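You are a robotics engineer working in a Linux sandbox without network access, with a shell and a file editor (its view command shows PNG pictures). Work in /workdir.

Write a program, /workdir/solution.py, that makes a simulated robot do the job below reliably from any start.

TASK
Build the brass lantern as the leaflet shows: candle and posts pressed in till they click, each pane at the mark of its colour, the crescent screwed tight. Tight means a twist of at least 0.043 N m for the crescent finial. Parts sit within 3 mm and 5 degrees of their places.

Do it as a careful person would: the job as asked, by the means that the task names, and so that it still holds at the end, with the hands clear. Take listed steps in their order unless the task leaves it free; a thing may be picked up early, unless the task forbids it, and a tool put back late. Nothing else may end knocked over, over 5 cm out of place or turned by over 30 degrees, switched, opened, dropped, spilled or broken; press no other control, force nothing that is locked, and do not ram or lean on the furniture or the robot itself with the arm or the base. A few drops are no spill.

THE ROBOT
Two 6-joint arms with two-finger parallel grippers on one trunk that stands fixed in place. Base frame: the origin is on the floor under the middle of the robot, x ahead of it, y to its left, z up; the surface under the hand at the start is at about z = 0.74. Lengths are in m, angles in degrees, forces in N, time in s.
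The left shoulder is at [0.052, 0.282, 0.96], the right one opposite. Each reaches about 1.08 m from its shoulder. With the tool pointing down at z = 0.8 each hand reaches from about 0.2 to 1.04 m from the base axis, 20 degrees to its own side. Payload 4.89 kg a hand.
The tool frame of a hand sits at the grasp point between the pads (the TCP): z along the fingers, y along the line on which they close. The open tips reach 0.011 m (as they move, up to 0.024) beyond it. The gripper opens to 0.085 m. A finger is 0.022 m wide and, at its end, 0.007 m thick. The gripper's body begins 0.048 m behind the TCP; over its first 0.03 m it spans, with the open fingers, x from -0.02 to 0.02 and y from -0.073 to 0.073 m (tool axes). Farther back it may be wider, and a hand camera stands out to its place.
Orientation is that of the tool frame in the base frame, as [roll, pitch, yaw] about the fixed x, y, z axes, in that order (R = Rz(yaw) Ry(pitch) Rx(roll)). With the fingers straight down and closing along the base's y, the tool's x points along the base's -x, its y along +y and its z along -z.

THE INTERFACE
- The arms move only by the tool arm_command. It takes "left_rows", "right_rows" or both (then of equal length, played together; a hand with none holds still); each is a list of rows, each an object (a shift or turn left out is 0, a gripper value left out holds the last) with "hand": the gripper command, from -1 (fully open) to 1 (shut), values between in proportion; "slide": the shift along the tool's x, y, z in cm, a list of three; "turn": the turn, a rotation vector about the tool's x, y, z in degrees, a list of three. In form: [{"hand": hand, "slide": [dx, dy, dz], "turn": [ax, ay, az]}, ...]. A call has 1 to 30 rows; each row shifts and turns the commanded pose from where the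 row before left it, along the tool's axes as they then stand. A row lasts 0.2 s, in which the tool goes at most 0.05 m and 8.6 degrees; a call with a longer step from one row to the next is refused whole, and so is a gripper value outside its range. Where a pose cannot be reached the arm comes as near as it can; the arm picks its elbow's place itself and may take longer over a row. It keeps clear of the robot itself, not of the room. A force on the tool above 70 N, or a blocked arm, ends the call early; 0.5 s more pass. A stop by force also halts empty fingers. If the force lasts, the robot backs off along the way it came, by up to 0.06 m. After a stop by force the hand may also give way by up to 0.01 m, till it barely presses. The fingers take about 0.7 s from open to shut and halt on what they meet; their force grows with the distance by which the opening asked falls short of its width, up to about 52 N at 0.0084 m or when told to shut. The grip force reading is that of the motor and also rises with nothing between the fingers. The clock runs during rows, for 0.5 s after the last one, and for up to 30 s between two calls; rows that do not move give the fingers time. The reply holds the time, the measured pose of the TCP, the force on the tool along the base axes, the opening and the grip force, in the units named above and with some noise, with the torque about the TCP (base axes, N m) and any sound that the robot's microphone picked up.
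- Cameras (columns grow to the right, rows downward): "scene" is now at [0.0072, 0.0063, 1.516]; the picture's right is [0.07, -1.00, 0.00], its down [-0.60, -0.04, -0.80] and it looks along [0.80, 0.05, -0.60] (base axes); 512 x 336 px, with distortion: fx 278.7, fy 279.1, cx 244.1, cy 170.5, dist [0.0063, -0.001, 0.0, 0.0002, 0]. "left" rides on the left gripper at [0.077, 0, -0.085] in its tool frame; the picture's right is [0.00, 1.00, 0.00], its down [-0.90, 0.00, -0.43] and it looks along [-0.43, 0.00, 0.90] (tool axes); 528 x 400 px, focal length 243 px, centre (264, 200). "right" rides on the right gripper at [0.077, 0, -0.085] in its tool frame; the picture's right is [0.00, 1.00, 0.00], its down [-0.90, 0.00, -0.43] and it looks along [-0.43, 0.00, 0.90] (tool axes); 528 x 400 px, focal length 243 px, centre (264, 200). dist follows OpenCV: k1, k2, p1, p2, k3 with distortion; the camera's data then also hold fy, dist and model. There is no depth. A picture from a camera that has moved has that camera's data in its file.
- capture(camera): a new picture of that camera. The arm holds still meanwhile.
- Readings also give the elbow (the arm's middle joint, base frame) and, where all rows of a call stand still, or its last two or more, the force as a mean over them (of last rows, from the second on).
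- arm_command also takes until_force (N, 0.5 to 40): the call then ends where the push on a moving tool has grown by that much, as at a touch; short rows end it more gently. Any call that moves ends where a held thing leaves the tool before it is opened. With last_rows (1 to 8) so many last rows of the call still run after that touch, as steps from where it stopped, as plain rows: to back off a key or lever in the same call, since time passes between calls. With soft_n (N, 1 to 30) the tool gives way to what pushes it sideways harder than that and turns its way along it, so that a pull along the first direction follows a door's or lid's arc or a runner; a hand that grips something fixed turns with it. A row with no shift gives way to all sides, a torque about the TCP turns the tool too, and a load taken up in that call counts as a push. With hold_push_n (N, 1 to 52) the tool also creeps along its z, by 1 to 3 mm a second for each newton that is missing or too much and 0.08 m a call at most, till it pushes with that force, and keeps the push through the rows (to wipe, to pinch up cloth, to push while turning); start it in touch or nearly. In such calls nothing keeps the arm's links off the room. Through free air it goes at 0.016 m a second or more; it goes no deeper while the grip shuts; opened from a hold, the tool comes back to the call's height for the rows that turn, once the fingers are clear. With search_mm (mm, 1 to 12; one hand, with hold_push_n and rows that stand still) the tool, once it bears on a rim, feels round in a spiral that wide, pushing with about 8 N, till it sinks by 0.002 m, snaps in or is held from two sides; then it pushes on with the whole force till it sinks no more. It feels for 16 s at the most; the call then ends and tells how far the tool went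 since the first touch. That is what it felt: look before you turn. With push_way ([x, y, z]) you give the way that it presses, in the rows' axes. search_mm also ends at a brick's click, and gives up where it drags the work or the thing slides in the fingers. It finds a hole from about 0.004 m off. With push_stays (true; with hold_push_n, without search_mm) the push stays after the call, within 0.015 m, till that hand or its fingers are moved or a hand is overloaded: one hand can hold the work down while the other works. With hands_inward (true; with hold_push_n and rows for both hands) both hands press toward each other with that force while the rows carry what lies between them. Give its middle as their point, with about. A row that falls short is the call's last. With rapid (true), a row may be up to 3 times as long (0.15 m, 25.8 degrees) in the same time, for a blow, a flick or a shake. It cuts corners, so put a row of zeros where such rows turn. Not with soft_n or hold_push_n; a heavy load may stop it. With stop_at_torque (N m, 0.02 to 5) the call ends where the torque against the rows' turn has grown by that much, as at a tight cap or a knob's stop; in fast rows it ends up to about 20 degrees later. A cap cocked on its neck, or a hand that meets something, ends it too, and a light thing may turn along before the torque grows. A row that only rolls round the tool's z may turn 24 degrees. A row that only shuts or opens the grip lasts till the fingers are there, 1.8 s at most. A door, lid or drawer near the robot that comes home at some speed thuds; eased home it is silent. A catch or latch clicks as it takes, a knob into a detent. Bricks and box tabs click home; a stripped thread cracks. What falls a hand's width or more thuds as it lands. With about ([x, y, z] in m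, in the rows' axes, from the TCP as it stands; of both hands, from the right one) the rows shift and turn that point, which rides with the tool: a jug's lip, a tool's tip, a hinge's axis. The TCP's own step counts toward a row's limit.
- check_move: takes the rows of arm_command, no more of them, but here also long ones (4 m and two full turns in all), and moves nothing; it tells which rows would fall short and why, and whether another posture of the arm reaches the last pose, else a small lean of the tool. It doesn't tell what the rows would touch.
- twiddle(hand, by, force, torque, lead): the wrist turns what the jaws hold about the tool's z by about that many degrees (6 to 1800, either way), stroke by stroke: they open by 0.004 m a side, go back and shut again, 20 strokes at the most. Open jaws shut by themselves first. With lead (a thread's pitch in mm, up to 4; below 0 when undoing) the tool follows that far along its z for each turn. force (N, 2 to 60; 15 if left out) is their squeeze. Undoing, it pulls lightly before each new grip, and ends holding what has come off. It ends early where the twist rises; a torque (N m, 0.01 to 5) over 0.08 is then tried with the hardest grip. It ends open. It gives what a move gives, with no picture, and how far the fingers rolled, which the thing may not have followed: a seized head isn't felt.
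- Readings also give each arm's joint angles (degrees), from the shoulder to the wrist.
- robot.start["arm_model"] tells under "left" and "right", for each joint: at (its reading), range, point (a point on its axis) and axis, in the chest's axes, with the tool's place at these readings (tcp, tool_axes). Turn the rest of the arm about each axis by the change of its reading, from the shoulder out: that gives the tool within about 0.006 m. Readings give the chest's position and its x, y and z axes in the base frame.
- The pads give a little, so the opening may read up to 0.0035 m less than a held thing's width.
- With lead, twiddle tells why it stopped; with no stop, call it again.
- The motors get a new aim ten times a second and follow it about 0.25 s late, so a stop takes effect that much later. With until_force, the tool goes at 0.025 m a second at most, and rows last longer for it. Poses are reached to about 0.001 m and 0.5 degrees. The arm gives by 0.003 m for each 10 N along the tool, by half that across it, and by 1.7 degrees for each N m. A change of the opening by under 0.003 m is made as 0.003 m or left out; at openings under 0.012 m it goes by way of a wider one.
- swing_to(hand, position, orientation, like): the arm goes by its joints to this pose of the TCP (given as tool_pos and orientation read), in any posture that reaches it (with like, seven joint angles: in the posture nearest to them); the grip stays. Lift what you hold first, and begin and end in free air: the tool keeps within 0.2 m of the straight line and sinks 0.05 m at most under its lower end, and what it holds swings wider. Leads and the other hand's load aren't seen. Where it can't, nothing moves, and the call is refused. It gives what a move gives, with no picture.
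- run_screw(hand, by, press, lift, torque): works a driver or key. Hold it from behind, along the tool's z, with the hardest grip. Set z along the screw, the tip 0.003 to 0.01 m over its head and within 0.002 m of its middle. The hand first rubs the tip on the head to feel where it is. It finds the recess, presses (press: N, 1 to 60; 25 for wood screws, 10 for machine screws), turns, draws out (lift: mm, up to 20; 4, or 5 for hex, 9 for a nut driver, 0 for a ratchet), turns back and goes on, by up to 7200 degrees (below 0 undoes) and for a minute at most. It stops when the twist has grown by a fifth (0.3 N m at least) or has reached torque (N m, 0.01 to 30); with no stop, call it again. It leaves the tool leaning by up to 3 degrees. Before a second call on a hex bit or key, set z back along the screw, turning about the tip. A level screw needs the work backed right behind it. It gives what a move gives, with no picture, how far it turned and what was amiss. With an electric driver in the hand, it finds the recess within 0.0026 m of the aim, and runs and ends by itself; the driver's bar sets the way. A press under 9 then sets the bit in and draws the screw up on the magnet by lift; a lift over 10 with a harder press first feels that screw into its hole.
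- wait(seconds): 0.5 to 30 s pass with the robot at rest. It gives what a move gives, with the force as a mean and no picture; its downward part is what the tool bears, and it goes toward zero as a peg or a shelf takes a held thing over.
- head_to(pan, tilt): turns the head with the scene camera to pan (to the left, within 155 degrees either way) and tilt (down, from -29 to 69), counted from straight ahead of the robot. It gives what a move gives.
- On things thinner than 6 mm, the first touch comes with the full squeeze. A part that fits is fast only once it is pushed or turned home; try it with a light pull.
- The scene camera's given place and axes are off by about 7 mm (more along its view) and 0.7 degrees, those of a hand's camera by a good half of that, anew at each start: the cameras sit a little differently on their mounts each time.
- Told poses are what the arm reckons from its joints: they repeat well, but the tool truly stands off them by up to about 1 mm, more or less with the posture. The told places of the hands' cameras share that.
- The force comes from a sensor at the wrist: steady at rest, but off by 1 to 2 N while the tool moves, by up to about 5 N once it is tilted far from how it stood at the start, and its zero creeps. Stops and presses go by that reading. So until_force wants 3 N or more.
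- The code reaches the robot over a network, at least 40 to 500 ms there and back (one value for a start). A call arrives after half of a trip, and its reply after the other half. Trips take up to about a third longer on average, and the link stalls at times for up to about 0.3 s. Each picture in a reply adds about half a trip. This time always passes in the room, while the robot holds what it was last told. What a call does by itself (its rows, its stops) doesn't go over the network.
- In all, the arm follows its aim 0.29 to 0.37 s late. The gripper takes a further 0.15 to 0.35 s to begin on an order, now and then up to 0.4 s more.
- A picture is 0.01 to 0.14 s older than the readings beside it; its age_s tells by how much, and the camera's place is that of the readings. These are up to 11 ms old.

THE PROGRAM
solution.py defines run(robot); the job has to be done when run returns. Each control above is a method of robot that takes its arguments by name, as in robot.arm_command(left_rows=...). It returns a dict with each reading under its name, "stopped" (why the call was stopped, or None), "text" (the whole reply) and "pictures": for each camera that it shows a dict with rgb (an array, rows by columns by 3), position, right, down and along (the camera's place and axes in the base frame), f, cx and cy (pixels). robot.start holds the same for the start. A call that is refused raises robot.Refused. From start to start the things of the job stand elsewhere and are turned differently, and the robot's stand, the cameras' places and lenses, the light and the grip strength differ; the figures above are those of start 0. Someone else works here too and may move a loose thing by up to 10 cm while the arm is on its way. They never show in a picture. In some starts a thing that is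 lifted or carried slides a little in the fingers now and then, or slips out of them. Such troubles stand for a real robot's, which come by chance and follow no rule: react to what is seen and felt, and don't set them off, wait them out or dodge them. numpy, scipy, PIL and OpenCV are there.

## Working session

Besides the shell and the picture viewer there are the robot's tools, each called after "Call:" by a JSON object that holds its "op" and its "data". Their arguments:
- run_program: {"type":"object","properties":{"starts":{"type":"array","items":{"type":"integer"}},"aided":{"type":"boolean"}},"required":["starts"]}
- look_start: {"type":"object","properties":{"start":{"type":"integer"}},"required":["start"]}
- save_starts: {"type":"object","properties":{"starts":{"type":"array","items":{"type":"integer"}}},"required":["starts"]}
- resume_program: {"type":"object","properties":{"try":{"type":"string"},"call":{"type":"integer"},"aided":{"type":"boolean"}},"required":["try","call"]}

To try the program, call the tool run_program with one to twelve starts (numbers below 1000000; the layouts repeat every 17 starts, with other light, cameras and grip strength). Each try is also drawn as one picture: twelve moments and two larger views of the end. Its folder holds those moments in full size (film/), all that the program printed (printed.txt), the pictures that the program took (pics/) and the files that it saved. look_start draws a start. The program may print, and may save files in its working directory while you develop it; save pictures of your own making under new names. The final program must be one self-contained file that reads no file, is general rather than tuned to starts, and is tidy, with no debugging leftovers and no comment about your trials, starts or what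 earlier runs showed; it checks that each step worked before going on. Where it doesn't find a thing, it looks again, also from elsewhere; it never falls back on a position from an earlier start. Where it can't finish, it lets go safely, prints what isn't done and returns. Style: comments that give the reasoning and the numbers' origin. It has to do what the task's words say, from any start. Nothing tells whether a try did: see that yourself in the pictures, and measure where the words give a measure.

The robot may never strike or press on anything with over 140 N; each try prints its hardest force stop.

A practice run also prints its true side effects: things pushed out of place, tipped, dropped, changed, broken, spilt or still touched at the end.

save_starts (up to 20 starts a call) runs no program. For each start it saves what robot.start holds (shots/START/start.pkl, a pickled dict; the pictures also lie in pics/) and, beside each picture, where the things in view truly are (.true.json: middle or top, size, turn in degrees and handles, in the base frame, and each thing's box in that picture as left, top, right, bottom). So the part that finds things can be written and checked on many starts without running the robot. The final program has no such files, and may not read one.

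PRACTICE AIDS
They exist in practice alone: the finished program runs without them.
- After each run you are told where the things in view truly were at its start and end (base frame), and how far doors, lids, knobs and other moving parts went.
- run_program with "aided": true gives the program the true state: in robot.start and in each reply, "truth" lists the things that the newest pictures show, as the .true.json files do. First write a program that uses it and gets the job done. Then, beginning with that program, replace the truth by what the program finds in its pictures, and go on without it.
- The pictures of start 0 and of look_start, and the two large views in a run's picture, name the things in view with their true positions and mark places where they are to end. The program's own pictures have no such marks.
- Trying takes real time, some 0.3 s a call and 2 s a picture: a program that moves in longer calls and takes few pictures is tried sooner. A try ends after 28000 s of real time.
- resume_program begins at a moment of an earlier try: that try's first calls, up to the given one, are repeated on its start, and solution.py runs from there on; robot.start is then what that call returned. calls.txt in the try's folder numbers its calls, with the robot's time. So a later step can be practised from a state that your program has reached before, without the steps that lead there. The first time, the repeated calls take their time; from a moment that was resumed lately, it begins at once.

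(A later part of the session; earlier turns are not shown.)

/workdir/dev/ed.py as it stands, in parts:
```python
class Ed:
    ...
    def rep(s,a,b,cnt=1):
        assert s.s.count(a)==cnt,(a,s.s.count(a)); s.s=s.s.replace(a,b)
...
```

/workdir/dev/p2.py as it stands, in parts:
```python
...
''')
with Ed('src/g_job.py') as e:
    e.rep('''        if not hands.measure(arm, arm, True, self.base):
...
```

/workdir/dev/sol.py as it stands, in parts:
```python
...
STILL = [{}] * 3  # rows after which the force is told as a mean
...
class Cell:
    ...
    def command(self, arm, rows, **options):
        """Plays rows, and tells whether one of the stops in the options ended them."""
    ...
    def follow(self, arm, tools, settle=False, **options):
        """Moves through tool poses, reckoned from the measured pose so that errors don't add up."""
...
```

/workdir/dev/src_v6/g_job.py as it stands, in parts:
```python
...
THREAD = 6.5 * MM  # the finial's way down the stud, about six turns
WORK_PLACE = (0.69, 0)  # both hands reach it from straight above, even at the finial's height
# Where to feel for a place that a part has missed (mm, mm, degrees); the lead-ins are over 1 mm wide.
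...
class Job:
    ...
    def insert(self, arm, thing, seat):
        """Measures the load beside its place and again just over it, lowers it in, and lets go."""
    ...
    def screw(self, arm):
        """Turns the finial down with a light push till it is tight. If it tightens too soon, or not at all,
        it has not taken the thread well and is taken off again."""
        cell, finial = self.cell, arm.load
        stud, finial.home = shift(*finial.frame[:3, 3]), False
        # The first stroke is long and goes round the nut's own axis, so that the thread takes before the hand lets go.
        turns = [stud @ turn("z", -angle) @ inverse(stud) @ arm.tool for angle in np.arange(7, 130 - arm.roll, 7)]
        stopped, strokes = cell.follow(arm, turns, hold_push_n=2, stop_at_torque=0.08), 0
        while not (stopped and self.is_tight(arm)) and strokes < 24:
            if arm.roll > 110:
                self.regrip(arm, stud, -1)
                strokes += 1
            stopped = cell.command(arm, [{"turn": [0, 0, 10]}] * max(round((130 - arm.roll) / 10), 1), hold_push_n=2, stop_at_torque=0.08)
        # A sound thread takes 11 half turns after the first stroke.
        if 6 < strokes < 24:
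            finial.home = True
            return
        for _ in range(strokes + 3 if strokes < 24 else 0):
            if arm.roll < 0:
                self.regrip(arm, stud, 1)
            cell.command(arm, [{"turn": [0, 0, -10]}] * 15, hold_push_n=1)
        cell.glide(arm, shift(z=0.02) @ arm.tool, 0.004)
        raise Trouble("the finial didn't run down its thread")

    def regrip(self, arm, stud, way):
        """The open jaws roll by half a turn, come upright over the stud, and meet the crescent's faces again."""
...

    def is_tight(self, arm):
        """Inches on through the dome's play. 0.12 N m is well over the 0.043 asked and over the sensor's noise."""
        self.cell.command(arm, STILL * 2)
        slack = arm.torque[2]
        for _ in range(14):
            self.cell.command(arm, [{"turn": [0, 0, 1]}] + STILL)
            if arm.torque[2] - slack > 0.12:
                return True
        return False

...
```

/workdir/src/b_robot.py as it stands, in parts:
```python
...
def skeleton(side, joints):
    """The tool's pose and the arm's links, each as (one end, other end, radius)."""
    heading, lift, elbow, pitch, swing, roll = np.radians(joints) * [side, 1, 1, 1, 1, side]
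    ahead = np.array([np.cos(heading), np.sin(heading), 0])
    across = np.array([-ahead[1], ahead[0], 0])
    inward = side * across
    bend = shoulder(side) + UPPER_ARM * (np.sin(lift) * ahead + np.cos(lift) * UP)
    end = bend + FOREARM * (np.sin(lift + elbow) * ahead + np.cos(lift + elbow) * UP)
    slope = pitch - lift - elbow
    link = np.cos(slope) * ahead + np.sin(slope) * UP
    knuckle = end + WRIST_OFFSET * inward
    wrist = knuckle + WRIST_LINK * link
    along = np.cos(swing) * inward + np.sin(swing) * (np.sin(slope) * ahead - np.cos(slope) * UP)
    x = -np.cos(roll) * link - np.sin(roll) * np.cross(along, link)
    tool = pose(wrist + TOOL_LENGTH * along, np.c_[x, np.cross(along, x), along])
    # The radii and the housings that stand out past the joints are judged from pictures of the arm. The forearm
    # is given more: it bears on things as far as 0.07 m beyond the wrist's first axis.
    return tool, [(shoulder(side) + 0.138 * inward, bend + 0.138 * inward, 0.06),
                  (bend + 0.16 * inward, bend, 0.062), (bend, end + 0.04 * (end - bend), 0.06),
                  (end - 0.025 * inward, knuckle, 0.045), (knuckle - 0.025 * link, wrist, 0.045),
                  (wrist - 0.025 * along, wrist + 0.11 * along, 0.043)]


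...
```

```bash
cd /workdir && python - <<'EOF'
import sys; sys.path.insert(0,'dev')
from ed import Ed
with Ed('src/g_job.py') as e:
    e.rep('''        stopped, strokes = cell.follow(arm, turns, hold_push_n=2, stop_at_torque=0.08), 0
        while not (stopped and self.is_tight(arm)) and strokes < 24:
            if arm.roll > 110:
                self.regrip(arm, stud, -1)
                strokes += 1
''','''        strokes, untwisted = 0, arm.torque[2]
        stopped = cell.follow(arm, turns, **SCREWING)
        while not (stopped and self.is_tight(arm, untwisted)) and strokes < 24:
            if arm.roll > 110:
                self.regrip(arm, stud, -1)
                strokes, untwisted = strokes + 1, arm.torque[2]
''')
    e.rep('''max(round((130 - arm.roll) / 10), 1), hold_push_n=2, stop_at_torque=0.08)''','''max(round((130 - arm.roll) / 10), 1), **SCREWING)''')
    e.rep('''    def is_tight(self, arm):
        """Inches on through the dome's play. 0.12 N m is well over the 0.043 asked and over the sensor's noise."""
        self.cell.command(arm, STILL * 2)
        slack = arm.torque[2]
        for _ in range(14):
            self.cell.command(arm, [{"turn": [0, 0, 1]}] + STILL)
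            if arm.torque[2] - slack > 0.12:
                return True
''','''    def is_tight(self, arm, untwisted):
        """Inches on through the dome's play till the twist, counted from the untwisted grip, is at rest over TIGHT_TWIST."""
        for _ in range(18):
            self.cell.command(arm, [{"turn": [0, 0, 1]}] + STILL)
            if arm.torque[2] - untwisted > TIGHT_TWIST:
                return True
''')
    e.rep('''WORK_PLACE = ''','''SCREWING = {"hold_push_n": 2, "stop_at_torque": 0.08}  # a light push; the running thread takes under half this twist
TIGHT_TWIST = 0.1  # the 0.043 N m asked, with twice the sensor's noise and drift of 0.03 to spare
WORK_PLACE = ''')
with Ed('src/b_robot.py') as e:
    e.rep('''The forearm
    # is given more: it bears on things as far as 0.07 m beyond the wrist's first axis.''','''The forearm
    # is given a margin, since in a hand-over its end passes close to the lantern.''')
EOF
cat src/a_shapes.py
```

```text
"""Builds the brass lantern in the leaflet's order: base, candle, posts, panes, crown, dome, crescent.

The parts are known as simple solids. The hand cameras find them on the green table and measure
them again before every grip and every insertion. The base is first set where both hands reach it
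from straight above; one hand then works while the other lends its camera from the side.

Lengths are in m (the solids in mm), angles in degrees, forces in N. A pose is a 4 x 4 matrix.
"""
import heapq
from contextlib import suppress
from functools import lru_cache
from itertools import product

import cv2
import numpy as np
from numpy.linalg import inv as inverse
from scipy.spatial import ConvexHull, cKDTree
from scipy.spatial.distance import cdist
from scipy.spatial.transform import Rotation

MM = 0.001
TABLE = 0.74  # height of the table top, from the task
UP = np.array([0.0, 0.0, 1.0])


class Trouble(Exception):
    """A step did not work out; the text says which and how."""


class Lost(Trouble):
    """A thing is nowhere on the table, so there is no use in trying again."""


# ---------------------------------------------------------------------------------------------
# Poses
# ---------------------------------------------------------------------------------------------

def pose(place=(0, 0, 0), axes=np.eye(3)):
    matrix = np.eye(4)
    matrix[:3, :3], matrix[:3, 3] = axes, place
    return matrix


def shift(x=0.0, y=0.0, z=0.0):
    return pose((x, y, z))


def turn(axis, degrees):
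    i, j = {"x": (1, 2), "y": (2, 0), "z": (0, 1)}[axis]
    matrix = np.eye(4)
    matrix[i, i] = matrix[j, j] = np.cos(np.radians(degrees))
    matrix[j, i] = np.sin(np.radians(degrees))
    matrix[i, j] = -matrix[j, i]
    return matrix


def carry(frame, points):
    """Points given in a frame, seen from outside it."""
    return np.asarray(points) @ frame[:3, :3].T + frame[:3, 3]


def nudged(frame, step):
    """The frame shifted by step[:3] and turned by step[3:] (radians), in its own axes."""
    return frame @ pose(step[:3], Rotation.from_rotvec(step[3:]).as_matrix())


def step_between(start, end):
    """The step that nudges start onto end."""
    relative = inverse(start) @ end
    return np.r_[relative[:3, 3], Rotation.from_matrix(relative[:3, :3]).as_rotvec()]


def apart(start, end):
    """Distance and angle between two poses."""
    step = step_between(start, end)
    return np.linalg.norm(step[:3]), np.degrees(np.linalg.norm(step[3:]))


def yaw_of(frame):
    return np.degrees(np.arctan2(frame[1, 0], frame[0, 0]))


def lean_of(frame):
    return np.degrees(np.arccos(np.clip(frame[2, 2], -1, 1)))


def on_table(x, y, yaw):
    return shift(x, y, TABLE) @ turn("z", yaw)


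DOWN = turn("y", 180)  # the tool straight down, its camera on the robot's side


# ---------------------------------------------------------------------------------------------
# The parts as unions of convex pieces. Sizes in mm, measured in close pictures and by the jaws.
# A part's frame sits in the middle of its foot with z up; hexagons have a corner on x.
# ---------------------------------------------------------------------------------------------

STUFFS = ("cloth", "brass", "wood", "white", "red", "green", "blue", "colour")
CLOTH, BRASS, WOOD, WHITE, RED, GREEN, BLUE, COLOUR = range(len(STUFFS))
CORNER = 1 / np.cos(np.radians(30))  # a hexagon's corner radius over its apothem


def block(stuff, xs, ys, zs, yaw=0):
    return [(stuff, carry(turn("z", yaw), [(x, y, z) for x in xs for y in ys for z in zs]))]


def lathe(stuff, profile, sides=16):
    """A convex (radius, height) profile turned about z."""
    angles = np.arange(sides) * 2 * np.pi / sides
    return [(stuff, np.array([(r * np.cos(a), r * np.sin(a), z) for r, z in profile for a in angles]))]


def hexagon(stuff, profile):
    return lathe(stuff, [(apothem * CORNER, z) for apothem, z in profile], 6)


def ring(stuff, radii, zs, sides):
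    angles = np.arange(sides + 1) * 2 * np.pi / sides
    return [(stuff, np.array([(r * np.cos(a), r * np.sin(a), z) for r in radii for z in zs for a in angles[k:k + 2]]))
            for k in range(sides)]


class Shape:
    """Convex pieces, arranged for casting rays, finding outlines and keeping clear."""

    def __init__(self, pieces):
        self.stuffs = np.array([stuff for stuff, _ in pieces])
        planes, edges, self.edge_piece, skin, centres = [], [], [], [], []
        for index, (_, corners) in enumerate(pieces):
            hull = ConvexHull(corners * MM)
            normals = hull.equations[:, :3]
            planes.append(hull.equations[np.unique(hull.equations.round(5), axis=0, return_index=True)[1]])
            for i, triangle in enumerate(hull.simplices):
                skin.append(self._dotted(hull.points[triangle]))
                centres.append(np.broadcast_to(hull.points.mean(0), skin[-1].shape))
                for k, j in enumerate(hull.neighbors[i]):
                    if i < j and normals[i] @ normals[j] < 0.9999:
                        edges.append([*hull.points[np.delete(triangle, k)], normals[i], normals[j]])
                        self.edge_piece.append(index)
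        self.planes = np.vstack(planes)
        self.first_plane = np.cumsum([0] + [len(p) for p in planes[:-1]])
        self.edges, self.edge_piece = np.array(edges), np.array(self.edge_piece)
        self.pieces = [corners * MM for _, corners in pieces]
        self.corners = np.vstack(self.pieces)
        self.middle = (self.corners.min(0) + self.corners.max(0)) / 2
        self.radius = np.linalg.norm(self.corners - self.middle, axis=1).max()
        skin, centres = np.vstack(skin), np.vstack(centres)
        fine, coarse = (np.unique((skin / (mm * MM)).round(), axis=0, return_index=True)[1] for mm in (3, 7))
        self.skin, self.coarse_skin = skin[fine], skin[coarse]
        self.core = 0.6 * skin[coarse] + 0.4 * centres[coarse]  # points well inside

    @staticmethod
    def _dotted(triangle):
        """Points about 3 mm apart on a triangle."""
        n = int(np.linalg.norm(triangle - np.roll(triangle, 1, 0), axis=1).max() / (3 * MM)) + 1
        i, j = np.triu_indices(n + 1)
        return np.c_[i, j - i, n - j] / n @ triangle

    def cast(self, origin, rays):
        """Where each ray first meets the shape (in ray lengths; inf if never), and which stuff."""
        depth, stuff = np.full(len(rays), np.inf), np.full(len(rays), -1)
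        toward = self.middle - origin
        near = toward @ toward - (rays @ toward) ** 2 / (rays ** 2).sum(1) < self.radius ** 2
        if near.any():
            slope = rays[near] @ self.planes[:, :3].T + 1e-12
            cross = -(self.planes[:, :3] @ origin + self.planes[:, 3]) / slope
            enter = np.maximum.reduceat(np.where(slope < 0, cross, -np.inf), self.first_plane, 1)
            leave = np.minimum.reduceat(np.where(slope > 0, cross, np.inf), self.first_plane, 1)
            enter[(enter > leave) | (enter < 0)] = np.inf
            depth[near], stuff[near] = enter.min(1), self.stuffs[enter.argmin(1)]
        return depth, stuff


SOCKET_RADIUS, SLOT_RADIUS = 58 * MM, 50.2 * MM


@lru_cache(None)
def base_shape(marks=(COLOUR,) * 6):
    pieces = hexagon(BRASS, [(68.9, 0), (68.9, 4.5), (65.7, 10)]) + hexagon(BRASS, [(43, 6), (43, 12)])
    pieces += ring(BRASS, (42.5 * CORNER, 65.7 * CORNER), (8, 27.9), 6) + ring(BRASS, (18.7, 22.5), (12, 22), 12)
    for side, stuff in enumerate(marks):
        pieces += block(stuff, (56.9, 63.8), (-17, 17), (27.8, 28), 30 + 60 * side)
        pieces += block(stuff, (65.6, 65.8), (-17, 17), (14, 24), 30 + 60 * side)
    return Shape(pieces)


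@lru_cache(None)
def pane_shape(stuff=COLOUR):
    return Shape(block(BRASS, (-20.4, 20.4), (-2.2, 2.2), (0, 99.5)) + block(stuff, (-17.4, 17.4), (-2.25, 2.25), (3, 96.4)))


def crescent_pieces():
    """Between a circle of 16.5 mm round z = 37.5 and one of 12.5 mm round z = 42, which meet in the horns."""
    outer, inner = np.radians(np.linspace(-133, 133, 13)), np.radians(np.linspace(-112, 112, 13))
    rims = np.stack([np.c_[16.5 * np.sin(outer), 37.5 - 16.5 * np.cos(outer)],
                     np.c_[12.5 * np.sin(inner), 42 - 12.5 * np.cos(inner)]], 1)
    return [(BRASS, np.array([(x, y, z) for x, z in rims[k:k + 2].reshape(4, 2) for y in (-2, 2)])) for k in range(12)]


CANDLE = Shape(lathe(WHITE, [(18, 0), (18, 45)], 20) + lathe(BRASS, [(2, 45), (4.5, 51), (0.5, 63)], 8))
POST = Shape(lathe(BRASS, [(4, 0), (4, 14)], 12) + lathe(BRASS, [(5.3, 14), (5.3, 98)], 12)
             + lathe(BRASS, [(6.7, 14), (6.7, 16), (5.3, 19)], 12) + lathe(BRASS, [(5.3, 51), (6.4, 56), (5.3, 61)], 12)
             + lathe(BRASS, [(5.3, 93), (6.8, 96), (6.8, 98.5)], 12) + lathe(BRASS, [(2.9, 98), (2.9, 106), (0.7, 113)], 12))
CROWN = Shape(ring(BRASS, (36 * CORNER, 62 * CORNER), (5, 14), 6) + ring(BRASS, (58 * CORNER, 62 * CORNER), (0, 5), 6))
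DOME = Shape(hexagon(BRASS, [(35, 0), (35, 7.5)]) + hexagon(BRASS, [(43, 7.5), (43, 11.5)])
             + lathe(BRASS, [(35, 11.5), (39, 19), (40, 27), (37, 36), (28, 46), (11, 57)], 24)
             + lathe(BRASS, [(10.4, 55), (10.4, 74)]) + lathe(BRASS, [(2.5, 74), (2.5, 83)], 8))
FINIAL = Shape(lathe(BRASS, [(11.75, 0), (11.75, 12.5), (8.5, 16), (3, 18)]) + lathe(BRASS, [(2.8, 17), (2.8, 22)], 8)
               + crescent_pieces())
POST_RACK = Shape(block(WOOD, (-80, 80), (-50, 50), (0, 23.5)))
PANE_RACK = Shape(block(WOOD, (-100, 100), (-55, 55), (0, 26)))
# Where the parts stand in their racks.
POST_HOLES = [shift(x * MM, y * MM, 10 * MM) for y in (-28, 28) for x in (-55, 0, 55)]
PANE_GROOVES = [shift(x * MM, y * MM, 8 * MM) for y in (-32, 32) for x in (-65, 0, 65)]


def resting(shape, tipped):
    """The pose of a shape that lies tipped like this, its middle over the origin."""
    x, y, _ = carry(tipped, shape.middle)
    return shift(-x, -y, -carry(tipped, shape.corners)[:, 2].min()) @ tipped


class Kind:
    """How a sort of thing rests, is gripped and goes in. Lengths in mm.

    period     the turn about z after which it is the same again; ROUND if any turn will do
    rests      the ways in which it can lie on the table
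    top_grip   (point between the pads, level of the fingertips, width there, room for each finger, steepest tilt)
    side_grip  for one that lies: (distances along its axis, the best first; width there)
    depth      how far it sinks into its place
    aside      how far outside that place it is held up to the cameras, so that the cloth shows behind it
    press      for one that clicks: (level of its upper shoulder, opening at which the fingertips bear on that)"""

    def __init__(self, name, shape, period, rests=(np.eye(4),), top_grip=None, side_grip=None, depth=0, aside=0, press=None):
        self.name, self.shape, self.period = name, shape, period
        self.rests = [resting(shape, tipped) for tipped in rests]
        self.top_grip, self.side_grip, self.press = top_grip, side_grip, press
        self.depth, self.aside = depth * MM, aside * MM


ROUND = 30  # steps in which a free turn is tried
KINDS = {kind.name: kind for kind in [
    Kind("base", base_shape(), 60, top_grip=((0, 0, 19), 13.3, 44.8, 4.8, 16)),  # by the candle's cup
    Kind("post rack", POST_RACK, 180),
    Kind("pane rack", PANE_RACK, 180),
    Kind("crown", CROWN, 60, top_grip=((0, 49, 10), 2, 26, 8, 36), depth=15),
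    Kind("dome", DOME, 60, top_grip=((0, 0, 68), 58.5, 20.8, 9, 36), depth=8, aside=125),
    Kind("candle", CANDLE, ROUND, (turn("y", 90), np.eye(4)), ((0, 0, 35), 25, 36, 7, 12), ([11], 36), 13, 100, (45, 15)),
    Kind("finial", FINIAL, ROUND, (turn("x", -102),), ((0, 0, 28), 21, 4, 10, 0), ([4], 23.5), 11, 80),
    Kind("post", POST, ROUND, (turn("y", 90),), ((0, 0, 96), 70, 13.4, 8, 36), ([35, 56, 78, 18, 95], 12.7), 14, 60, (98.5, 7)),
    Kind("pane", pane_shape(), 180, (turn("x", 90), turn("y", 90)), ((0, 0, 90), 72, 4.4, 7, 24), ([35, 48, 15, 62, 78, 92], 40.8), 16, 50)]}


class Thing:
    """A part or rack and where it is believed to be."""

    def __init__(self, kind, frame=np.eye(4), on=None, berths=()):
        self.kind, self.name, self.frame = KINDS[kind], kind, frame
        self.shape, self.period, self.colour = self.kind.shape, self.kind.period, None
        self.on = on  # the rack or base that it stands in
        self.berths = [(on, berth) for berth in berths]  # where in a rack or the base it can stand
        self.doubted = False  # whether it has to be looked for
        self.home = self.clicked = False  # whether it was felt to go into its place, and heard to click

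    @property
    def middle(self):
        return carry(self.frame, self.shape.middle)

    def laid(self, up=UP):
        """The pose in which it would lie or stand on the table, with that side on top which now faces a direction."""
        spins = range(0, 360, 5 if self.period == ROUND else self.period)
        tops = [(self.frame @ turn("z", spin))[:3, :3] @ rest[2, :3] for rest, spin in product(self.kind.rests, spins)]
        top = max(tops + [self.frame[:3, 2]], key=lambda top: top @ up)
        heading = np.degrees(np.arctan2(top[1], top[0]))
        tip = turn("z", heading) @ turn("y", -np.degrees(np.arccos(np.clip(top[2], -1, 1)))) @ turn("z", -heading)
        return shift(*self.middle[:2], TABLE) @ resting(self.shape, tip @ self.frame)
```

```bash
cd /workdir && cat src/c_vision.py
```

```text
# ---------------------------------------------------------------------------------------------
# Seeing: colours, outlines, and fitting the solids to them
# ---------------------------------------------------------------------------------------------

FOCAL, CENTRE = 243.0, np.array([264.0, 200.0])  # the hand cameras, from the task
MOUNT = shift(0.077, 0, -0.085) @ turn("y", -25.5) @ turn("z", 90)  # camera axes: right, down, along


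def ramp(value, none, full):
    return np.clip((value - none) / (full - none), 0, 1)


def hues(rgb):
    """Log ratios red to green and blue to green, which shade hardly changes. The 8 calms dark pixels."""
    logs = np.log(np.float32(rgb) + 8)
    return logs[..., 0] - logs[..., 1], logs[..., 2] - logs[..., 1]


class Eye:
    """What is particular to one hand camera: how it sits on the tool and its colour cast."""

    def __init__(self, rgb):
        self.mount = MOUNT
        u, v = hues(rgb)
        cloth = (u + v < -0.25) & (u < -0.05) & (v < 0) & (rgb[..., 1] > 40)
        self.cloth_hue = (np.median(u[cloth]), np.median(v[cloth])) if cloth.mean() > 0.05 else (-0.22, -0.21)

    def true_hues(self, rgb):
        """Hues counted from the cloth's, which takes the colour cast out: grey then lies at (0.22, 0.2),
        wood near (0.5, -0.2), brass from (0.3, -0.2) to (0.7, -2)."""
        u, v = hues(rgb)
        return u - self.cloth_hue[0], v - self.cloth_hue[1]

    def likeness(self, rgb):
        """For each stuff and pixel, 0 to 1."""
        (u, v), light = self.true_hues(rgb), np.float32(rgb.max(-1))
        warm, lit = u - v, ramp(light, 25, 45)
        cloth = (ramp(abs(warm), 0.3, 0.15) * ramp(u + v, 0.36, 0.24) * ramp(u + v, -0.9, -0.6)
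                 * ramp(light, 10, 22) * ramp(light, 215, 190))
        red = ramp(u + 0.4 * v, 0.5, 0.75) * lit
        green = ramp(u + v, -0.35, -0.6) * ramp(u, 0.15, -0.05) * lit
        blue = ramp(v, 0.3, 0.48) * lit
        yellow = ramp(warm, 0.25, 0.55) * ramp(u, -0.05, 0.15) * (1 - 0.8 * red)
        woody = ramp(u + 0.4 * v, 0.26, 0.36) * ramp(v, -1.2, -0.8)
        brass = np.maximum(yellow * (1 - 0.7 * woody), 0.8 * ramp(light, 220, 245) * (1 - woody))  # it may glare white
        white = ramp(u, 0.1, 0.18) * ramp(warm, 0.8, 0.55) * ramp(light, 45, 80) * (1 - blue)
        return np.stack([cloth, brass, yellow * woody, white, red, green, blue, np.max([red, green, blue], 0)]).astype(np.float32)


def sample(image, pixels):
    """The image at fractional pixels (an array ... x 2 with two leading axes); 0 outside."""
    return cv2.remap(image, np.ascontiguousarray(pixels, np.float32), None, cv2.INTER_LINEAR)


def viewpoint(point, heading, tilt, distance):
    """The tool pose whose camera looks at a point; the tool is tilted from straight down toward the heading."""
    return (shift(*point) @ turn("z", heading) @ turn("y", -tilt) @ DOWN
            @ shift(*-carry(MOUNT, [0, 0, distance])))


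class Sight:
    """What a camera would see from a tool pose, given the robot's bulk."""

    SIZE = np.array([528, 400])

    def __init__(self, eye, tool, balls):
        self.eye, self.tool, self.balls = eye, tool, balls
        self.robot_depth = self._robot_depth()

    @property
    def camera(self):
        return self.tool @ self.eye.mount

    def _robot_depth(self):
        depth = np.full(self.SIZE[::-1], np.inf, np.float32)
        centres = carry(inverse(self.camera), self.balls[:, :3])
        for k in np.argsort(-centres[:, 2]):
            centre, radius = centres[k], self.balls[k, 3] + 1.5 * MM
            if centre[2] > 1.3 * radius:
                scale = FOCAL / centre[2]
                stretch = np.linalg.norm(centre) / centre[2]
                cv2.ellipse(depth, (tuple(centre[:2] * scale + CENTRE), (2 * radius * scale * stretch, 2 * radius * scale),
                                    np.degrees(np.arctan2(centre[1], centre[0]))), float(centre[2] - radius), -1)
        return depth

    def project(self, points, camera=None):
        """Pixels and depths of points in the base frame."""
        local = carry(inverse(self.camera if camera is None else camera), points)
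        return local[..., :2] / np.maximum(local[..., 2:], 1e-3) * FOCAL + CENTRE, local[..., 2]

    def shows(self, pixels, depth, border=4):
        """Whether points lie in the picture and in front of the robot."""
        index = np.clip(pixels, 0, self.SIZE - 1).astype(int)
        inside = np.all((pixels > border) & (pixels < self.SIZE - 1 - border), -1) & (depth > 0.05)
        return inside & (self.robot_depth[index[..., 1], index[..., 0]] > depth)

    def uncovered(self, things):
        """A mask of the pixels that none of the things takes up."""
        mask = np.ones(self.SIZE[::-1], np.uint8)
        for thing in things:
            for corners in thing.shape.pieces:
                pixels, depth = self.project(carry(thing.frame, corners))
                if depth.min() > 0.03:
                    cv2.fillConvexPoly(mask, cv2.convexHull(pixels.round().astype(np.int32)), 0)
        return mask

    def cast(self, things, pixels, camera=None):
        """Depth, stuff and index of the first of the things at each pixel."""
        camera = self.camera if camera is None else camera
        rays = np.c_[(pixels - CENTRE) / FOCAL, np.ones(len(pixels))]
        depth, stuff, owner = np.full(len(rays), np.inf), np.full(len(rays), CLOTH), np.full(len(rays), -1)
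        for index, thing in enumerate(things):
            local = inverse(thing.frame) @ camera
            hit, hit_stuff = thing.shape.cast(local[:3, 3], rays @ local[:3, :3].T)
            first = hit < depth
            depth[first], stuff[first], owner[first] = hit[first], hit_stuff[first], index
        return depth, stuff, owner


class View(Sight):
    """A sight with its picture."""

    def __init__(self, eye, tool, balls, rgb):
        super().__init__(eye, tool, balls)
        self.rgb = cv2.GaussianBlur(np.uint8(rgb), (0, 0), 0.6)

    def rgb_at(self, points, things=()):
        """The colours at those points that the robot and the things don't hide."""
        pixels, depth = self.project(points)
        seen = self.shows(pixels, depth) & (self.cast(things, pixels)[0] > depth - 6 * MM) & (depth < 0.55)
        index = pixels[seen].round().astype(int)
        return self.rgb[index[:, 1], index[:, 0]]

    def belies(self, thing):
        """Whether bare cloth shows where the thing should be."""
        cloth = self.eye.likeness(self.rgb_at(carry(thing.frame, thing.shape.core)))[CLOTH]
        return len(cloth) > 0.5 * len(thing.shape.core) and cloth.mean() > 0.45


class Outline:
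    """Points on a thing's edges at which this view should show a change of stuff."""

    def __init__(self, view, camera, thing, things):
        shape, local = thing.shape, inverse(thing.frame) @ camera
        start, end, one, other = shape.edges.transpose(1, 0, 2)
        facing = [((local[:3, 3] - start) * normal).sum(1) > 0 for normal in (one, other)]
        rim = facing[0] != facing[1]
        start, end, outward, stuff = start[rim], end[rim], (one + other)[rim], shape.stuffs[shape.edge_piece[rim]]

        def project(points):
            return view.project(points, local)

        # One point to every 3 pixels; the golden ratio spreads the remainders over short edges.
        lengths = np.minimum(np.linalg.norm(project(end)[0] - project(start)[0], axis=1), 300)
        counts = (lengths / 3 + np.arange(len(lengths)) * 0.618 % 1).astype(int)
        edge = np.repeat(np.arange(len(counts)), counts)
        share = (np.arange(len(edge)) - (np.cumsum(counts) - counts)[edge] + 0.5) / counts[edge]
        points = start[edge] + share[:, None] * (end - start)[edge]
        pixels, depth = project(points)
        run = project(points + 0.01 * (end - start)[edge])[0] - pixels
        normals = run[:, ::-1] * [1, -1] / (np.linalg.norm(run, axis=1, keepdims=True) + 1e-12)
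        normals *= np.sign(((project(points + 1e-4 * outward[edge])[0] - pixels) * normals).sum(1))[:, None]
        keep = view.shows(pixels + 2 * normals, depth) & view.shows(pixels - 2 * normals, depth)
        points, pixels, depth, normals, stuff = points[keep], pixels[keep], depth[keep], normals[keep], stuff[edge][keep]
        probes = np.vstack([pixels + offset * normals for offset in (-1.2, 0.3, 1.8)])
        hit, hit_stuff, owner = (a.reshape(3, -1) for a in view.cast(things, probes, camera))
        keep = ((owner[0] == things.index(thing)) & (hit_stuff[0] == stuff) & (hit[1] > depth - 3 * MM)
                & (hit_stuff[1] != stuff) & (hit_stuff[2] != stuff) & (hit[2] > depth - 12 * MM))
        self.thing, self.points, self.pixels, self.normals = thing, points[keep], pixels[keep], normals[keep]
        self.inside, self.outside = stuff[keep], hit_stuff[2][keep]

    def slopes(self, camera, pivot):
        """Where the points show now, and how they move along their normals with a step of the pivot or the camera."""
        world = carry(self.thing.frame, self.points)
        local = carry(inverse(camera), world)
        slope = FOCAL / local[:, 2:] * np.c_[self.normals, -(self.normals * local[:, :2]).sum(1) / local[:, 2]]
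        own = slope @ camera[:3, :3].T @ pivot[:3, :3]
        return (local[:, :2] / local[:, 2:] * FOCAL + CENTRE, np.c_[own, np.cross(carry(inverse(pivot), world), own)],
                -np.c_[slope, np.cross(local, slope)])

    def scan(self, view, span):
        """Along each point's normal: offsets (pixels), the colour change there, and how well it suits the edge."""
        offsets = np.arange(-span - 1.5, span + 1.6, 0.5)
        pixels = self.pixels[:, None] + offsets[:, None] * self.normals[:, None]
        rgb, rows = sample(view.rgb, pixels), np.arange(len(pixels))
        like, light = view.eye.likeness(rgb), rgb.mean(-1)
        tone = rgb - 0.8 * light[..., None]  # shiny brass is full of light and dark bands, so mostly the colour counts
        inside, outside = like[self.inside, rows], like[self.outside, rows]
        outside = np.maximum(outside, 0.6 * (1 - inside))  # the room, the robot or a shadow may lie behind
        change = np.linalg.norm(tone[:, 5:-1] - tone[:, 1:-5], axis=-1)
        contrast = np.tanh(change / (0.3 * light[:, 3:-3] + 10))
        return offsets[3:-3], change, contrast * (0.15 + 0.85 * inside[:, :-6]) * (0.15 + 0.85 * outside[:, 6:])


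def best_slide(scans, normals, span):
    """The shift in the picture that lays the most points on suitable edges."""
    offsets, suit = scans[0][0], np.vstack([scan[2] for scan in scans])
    steps = np.arange(-int(span), int(span) + 1)
    slides = np.array([(a, b) for a in steps for b in steps if np.hypot(a, b) <= span])
    index = ((slides @ normals.T - offsets[0]) * 2).round().astype(int).clip(0, len(offsets) - 1)
    score = suit[np.arange(len(normals)), index].sum(1)
    return slides[np.argmax(score * (1 - 0.2 * (slides ** 2).sum(1) / span ** 2))]


def pick_edges(scan, expected, width):
    """The best edge near the expected offset for each point, to a fraction of a pixel, and its weight."""
    offsets, change, suit = scan
    best = (suit * np.exp(-0.5 * ((offsets - expected[:, None]) / width) ** 2)).argmax(1)
    near = change * (abs(offsets - offsets[best][:, None]) < 1.6)
    peak = np.maximum(near - 0.6 * near.max(1, keepdims=True), 0) + 1e-9 * (near > 0)
    return peak @ offsets / (peak.sum(1) + 1e-12), ramp(suit[np.arange(len(best)), best], 0.12, 0.5)


class Guess:
    """Things that move as one, and by how much they may be off: mm along and degrees about the axes of a pivot."""

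    def __init__(self, things, spread, pivot=None):
        self.things, self.frames = things, [thing.frame for thing in things]
        self.pivot = shift(*things[0].middle) if pivot is None else pivot
        self.spread = np.r_[np.array(spread[:3]) * MM, np.radians(spread[3:])] + 1e-6
        self.points = 0  # after a fit: how many outline points should show,
        self.support = 0.0  # and which share of them lies on an edge

    @property
    def merit(self):
        """For choosing between fits to the same views. A quarter of the points find some edge by chance."""
        return self.points * (self.support - 0.25)

    def place(self, step):
        move = nudged(self.pivot, step) @ inverse(self.pivot)
        for thing, frame in zip(self.things, self.frames):
            thing.frame = move @ frame

    def undo(self):
        self.place(np.zeros(6))


def fit(guesses, views, things, span=8, mount_spread=(0, 0), view_spread=None):
    """Moves the guesses until their outlines lie on the pictures' edges (robust least squares).

    span is how far off they may appear, in pixels. With mount_spread (mm, degrees) the cameras' seats are
    fitted too. view_spread gives for each view by how many mm its told pose may be off."""
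    def spread(mm, degrees):
        return np.repeat([mm * MM, np.radians(degrees)], 3) + 1e-6

    eyes = list(dict.fromkeys(view.eye for view in views))
    mounts = [eye.mount for eye in eyes]
    view_spread = [0.5] * len(views) if view_spread is None else view_spread
    spreads = np.array([guess.spread for guess in guesses] + [spread(*mount_spread)] * len(eyes)
                       + [spread(mm, 0.1 * mm) for mm in view_spread])
    steps = np.zeros_like(spreads)

    def camera(v):
        e = eyes.index(views[v].eye)
        return nudged(views[v].tool @ nudged(mounts[e], steps[len(guesses) + e]), steps[v - len(views)])

    for stage, width in enumerate((3, 2, 1.3, 1)):
        reach = span if stage == 0 else span / 2 if stage == 1 else 0
        matches = []
        for g, guess in enumerate(guesses):
            for v, view in enumerate(views):
                outlines = [Outline(view, camera(v), thing, things) for thing in guess.things]
                outlines = [outline for outline in outlines if len(outline.points)]
                if not outlines:
                    continue
                scans = [outline.scan(view, np.ceil(reach + 2 * width)) for outline in outlines]
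                normals = np.vstack([outline.normals for outline in outlines])
                slide = best_slide(scans, normals, reach) if reach and len(normals) > 15 else np.zeros(2)
                for outline, scan in zip(outlines, scans):
                    offset, weight = pick_edges(scan, outline.normals @ slide, width)
                    matches.append((g, v, outline, outline.pixels + offset[:, None] * outline.normals, weight))
        for softness in (4 * width, width, 0.6 * width, 0.6 * width):
            hessian = np.diag(spreads.ravel() ** -2.0)
            gradient = steps.ravel() * spreads.ravel() ** -2.0
            tally = np.zeros((len(guesses), 2))
            for g, v, outline, found, weight in matches:
                pixels, by_thing, by_camera = outline.slopes(camera(v), nudged(guesses[g].pivot, steps[g]))
                miss = ((pixels - found) * outline.normals).sum(1)
                jacobian = np.c_[by_thing, by_camera, by_camera]
                blocks = [g, len(guesses) + eyes.index(views[v].eye), len(steps) - len(views) + v]
                columns = (6 * np.array(blocks)[:, None] + np.arange(6)).ravel()
                trust = weight / (1 + (miss / softness) ** 2)  # one point counts as good to about a pixel
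                hessian[np.ix_(columns, columns)] += jacobian.T @ (jacobian * trust[:, None])
                gradient[columns] += jacobian.T @ (miss * trust)
                tally[g] += len(miss), weight @ ramp(abs(miss), 1.8, 0.8)
            steps -= np.linalg.solve(hessian, gradient).reshape(-1, 6)
            for guess, step in zip(guesses, steps):
                guess.place(step)
    for guess, (points, agreeing) in zip(guesses, tally):
        guess.points, guess.support = int(points), agreeing / max(points, 1)
    if mount_spread[0]:
        for e, eye in enumerate(eyes):
            eye.mount = nudged(mounts[e], steps[len(guesses) + e])


def evidence(sight, thing, things):
    """What a picture from here would tell of a thing's pose: its share of a fit's normal equations."""
    slopes = Outline(sight, sight.camera, thing, things).slopes(sight.camera, thing.frame)[1]
    return slopes.T @ slopes


def vagueness(known, thing):
    """By how many mm a thing's foot stays in doubt, given the sum of the evidence."""
    variance = np.diag(np.linalg.inv(known + np.diag(np.repeat([3 * MM, np.radians(4)], 3) ** -2.0)))
    rim = 0 if thing.period == ROUND else thing.shape.corners[:, 0].max()
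    return np.sqrt(variance @ np.array([1, 1, 0.5, 0.03, 0.03, rim]) ** 2) / MM


class TableMap:
    """The views laid over the table at chosen heights. A surface looks alike in all views at its own height,
    and a place is empty if any view sees the cloth through it."""

    CELL, LAYER, PAD = 3 * MM, 8 * MM, 50
    XS, YS = np.arange(0.45, 1.3, CELL), np.arange(-0.78, 0.78, CELL)  # all that the arms can reach

    def __init__(self, views, known):
        self.views, self.known, self.layers = views, known, {}
        self.free = [view.uncovered(known) for view in views]

    def layer(self, level):
        """Each stuff's mean likeness over the views, 0 to 255; for the cloth the greatest."""
        if level not in self.layers:
            points = np.stack(np.broadcast_arrays(self.XS[:, None], self.YS, TABLE + level * self.LAYER), -1)
            total, count = np.zeros((len(STUFFS), *points.shape[:2]), np.float32), 0
            for view, free in zip(self.views, self.free):
                pixels, depth = view.project(points)
                shown = view.shows(pixels, depth) & (depth < 0.65) & (sample(free, pixels) > 0)
                like = view.eye.likeness(sample(view.rgb, pixels)[shown])
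                total[CLOTH, shown] = np.maximum(total[CLOTH, shown], like[CLOTH])
                total[1:, shown] += like[1:]
                count = count + shown
            total[1:] /= np.maximum(count, min(2, len(self.views)))
            self.layers[level] = np.pad(np.uint8(255 * total), ((0, 0), (self.PAD,) * 2, (self.PAD,) * 2))
        return self.layers[level]

    def bare(self):
        """The cells where cloth was seen."""
        return self.layer(0)[CLOTH, self.PAD:-self.PAD, self.PAD:-self.PAD] > 127

    def distance_to_edge(self):
        """For each cell, how far it lies inside the table's edge."""
        cloth = cv2.morphologyEx(self.bare().astype(np.uint8), cv2.MORPH_OPEN, np.ones((9, 9)))
        top = cv2.fillConvexPoly(np.zeros_like(cloth), cv2.convexHull(cv2.findNonZero(cloth)), 1)
        return cv2.distanceTransform(np.pad(top, 1), cv2.DIST_L2, 5)[1:-1, 1:-1] * self.CELL

    def backdrop(self, things):
        """Points on a fence round all at the back that is neither cloth nor a part: the leaflet and the wall.
        The leaflet is an A3 card that leans back by 15 degrees or more."""
        other = ~self.bare() & (self.distance_to(things) > 0.03) & (self.XS[:, None] > 0.95)
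        other = cv2.morphologyEx(other.astype(np.uint8), cv2.MORPH_OPEN, np.ones((15, 15)))
        i, j = np.nonzero(other > cv2.erode(other, np.ones((3, 3))))
        return np.vstack([np.c_[self.XS[i] + 0.27 * up, self.YS[j], np.full(len(i), TABLE + up)]
                          for up in np.arange(0, 0.3, 0.01)])

    @classmethod
    def cells(cls, points):
        """The indices of the cells nearest to some points."""
        return tuple(((points[..., k] - axis[0]) / cls.CELL).round().astype(int).clip(0, len(axis) - 1)
                     for k, axis in enumerate((cls.XS, cls.YS)))

    @classmethod
    def distance_to(cls, things):
        """For each cell, how far it lies from the nearest of the things, seen from above."""
        free = np.ones((len(cls.XS), len(cls.YS)), np.uint8)
        for thing in things:
            free[cls.cells(carry(thing.frame, thing.shape.skin))] = 0
        return cv2.distanceTransform(free, cv2.DIST_L2, 5) * cls.CELL

    def search(self, layout, period):
        """The best few (score, pose on the table) for a layout, a list of (shape, pose over the table).
        period is the turn after which it looks the same."""
        def mean(stuff, points, yaw):
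            """For each place, a stuff's mean likeness at points that lie thus from it."""
            total = np.zeros((len(self.XS), len(self.YS)), np.uint16)
            for i, j, level in (carry(turn("z", yaw), points) / [self.CELL, self.CELL, self.LAYER]).round().astype(int):
                total += self.layer(level)[stuff, i + self.PAD:, j + self.PAD:][:len(self.XS), :len(self.YS)]
            return np.float32(total) / 255 / len(points)

        (faces, margin, core), yaws = self._probes(layout), np.arange(0, period, 6 if layout[0][0].radius > 0.04 else 12)
        # Its stuffs should show, cloth round it, and above all no cloth through it.
        scores = np.array([np.prod([mean(stuff, points, yaw) for stuff, points in faces.items()], 0) ** (1 / len(faces))
                           * mean(CLOTH, margin, yaw) * (1 - mean(CLOTH, core, yaw)) ** 6 for yaw in yaws])
        scores[:, self.distance_to(self.known) < 6 * MM] = 0
        peaks = []
        for _ in range(6):
            k, i, j = np.unravel_index(scores.argmax(), scores.shape)
            peaks.append((scores[k, i, j], on_table(self.XS[i], self.YS[j], yaws[k])))
            # The map tells a turn badly, so other turns at the same place stay in the running.
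            alike = abs((yaws - yaws[k] + period / 2) % period - period / 2) < 17
            scores[alike, max(i - 8, 0):i + 9, max(j - 8, 0):j + 9] = 0
        return [(score, spot) for score, spot in peaks if score > max(0.1, 0.6 * peaks[0][0])]

    @staticmethod
    def _probes(layout):
        """Points of a layout: for each stuff some that show from above, some on the table round it, and some inside it."""
        pick = np.random.default_rng(0)
        skin = np.vstack([carry(frame, shape.skin) for shape, frame in layout])
        points, stuffs = [], []
        for yaw in range(0, 360, 60):
            origin = carry(turn("z", yaw), [0.25, 0, 0.4])
            rays = pick.choice(skin, 300) - origin
            hits = [shape.cast(carry(inverse(frame), origin), rays @ frame[:3, :3]) for shape, frame in layout]
            depth, stuff = np.array(hits).transpose(1, 0, 2)
            first = (depth.argmin(0), np.arange(len(rays)))
            met = np.isfinite(depth[first])
            points.append(origin + rays[met] * depth[first][met, None])
            stuffs.append(stuff[first][met].astype(int))
        points, stuffs = np.vstack(points), np.concatenate(stuffs)
        faces = {stuff: pick.choice(points[stuffs == stuff], 50) for stuff in set(stuffs) if (stuffs == stuff).mean() > 0.02}
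        around = pick.uniform(skin.min(0) - 0.015, skin.max(0) + 0.015, (4000, 3)) * [1, 1, 0]
        distance = cKDTree(skin[:, :2]).query(around[:, :2])[0]
        core = np.vstack([carry(frame, shape.core) for shape, frame in layout])
        return faces, around[(distance > 7 * MM) & (distance < 15 * MM)][:50], pick.choice(core, 50)


def leaning_poses(thing, views, known):
    """A few poses, at any slant, in which a thing fills what shows its colours and isn't a known thing.
    They are drawn at random round the likeliest points in space, and the best are bred in ever finer steps."""
    signs, dice, core = [], np.random.default_rng(0), thing.shape.core
    for view in views:
        like = view.eye.likeness(view.rgb)
        telling = view.uncovered([other for other in known if WOOD not in other.shape.stuffs]) * np.isinf(view.robot_depth)
        signs.append((like[np.unique(thing.shape.stuffs)].max(0) - like[CLOTH] - 0.6 * like[WOOD]) * telling)

    def sign_at(points):
        total = np.zeros(points.shape[:2])
        for view, sign in zip(views, signs):
            pixels, depth = view.project(points)
            total += sample(sign, pixels) * (depth > 0.05) * (depth < 0.55)
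        return np.where(points[..., 2] > TABLE - 2 * MM, total, -len(views))

    xs, ys = TableMap.XS[::2], TableMap.YS[::2]
    space = np.stack(np.broadcast_arrays(xs[:, None, None], ys[:, None], TABLE + np.arange(0.003, 0.13, 0.006)), -1)
    space = space.reshape(len(xs), -1, 3)
    seeds = space.reshape(-1, 3)[np.argsort(-sign_at(space), None)[:150]]
    probes, turns = dice.choice(core, 60), Rotation.random(20000, dice)
    places = dice.choice(seeds, len(turns)) - turns.apply(dice.choice(core, len(turns)) - thing.shape.middle)
    for step in (6, 4, 3, 2, 1.5, 1):
        points = places[:, None] + (probes - thing.shape.middle) @ turns.as_matrix().transpose(0, 2, 1)
        best = np.argsort(-sign_at(points).mean(1))[:200]
        finds = [pose(places[k], turns[k].as_matrix()) @ shift(*-thing.shape.middle) for k in best]
        parents = np.repeat(best, 20)
        places = places[parents] + dice.normal(0, step * MM, (len(parents), 3))
        turns = Rotation.from_rotvec(dice.normal(0, step * MM / thing.shape.radius, (len(parents), 3))) * turns[parents]
    poses = []
    while finds and len(poses) < 4:
        poses.append(finds[0])
        filled = cKDTree(carry(finds[0], core))
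        finds = [find for find in finds if filled.query(carry(find, probes))[0].max() > 0.012]
    return poses
```

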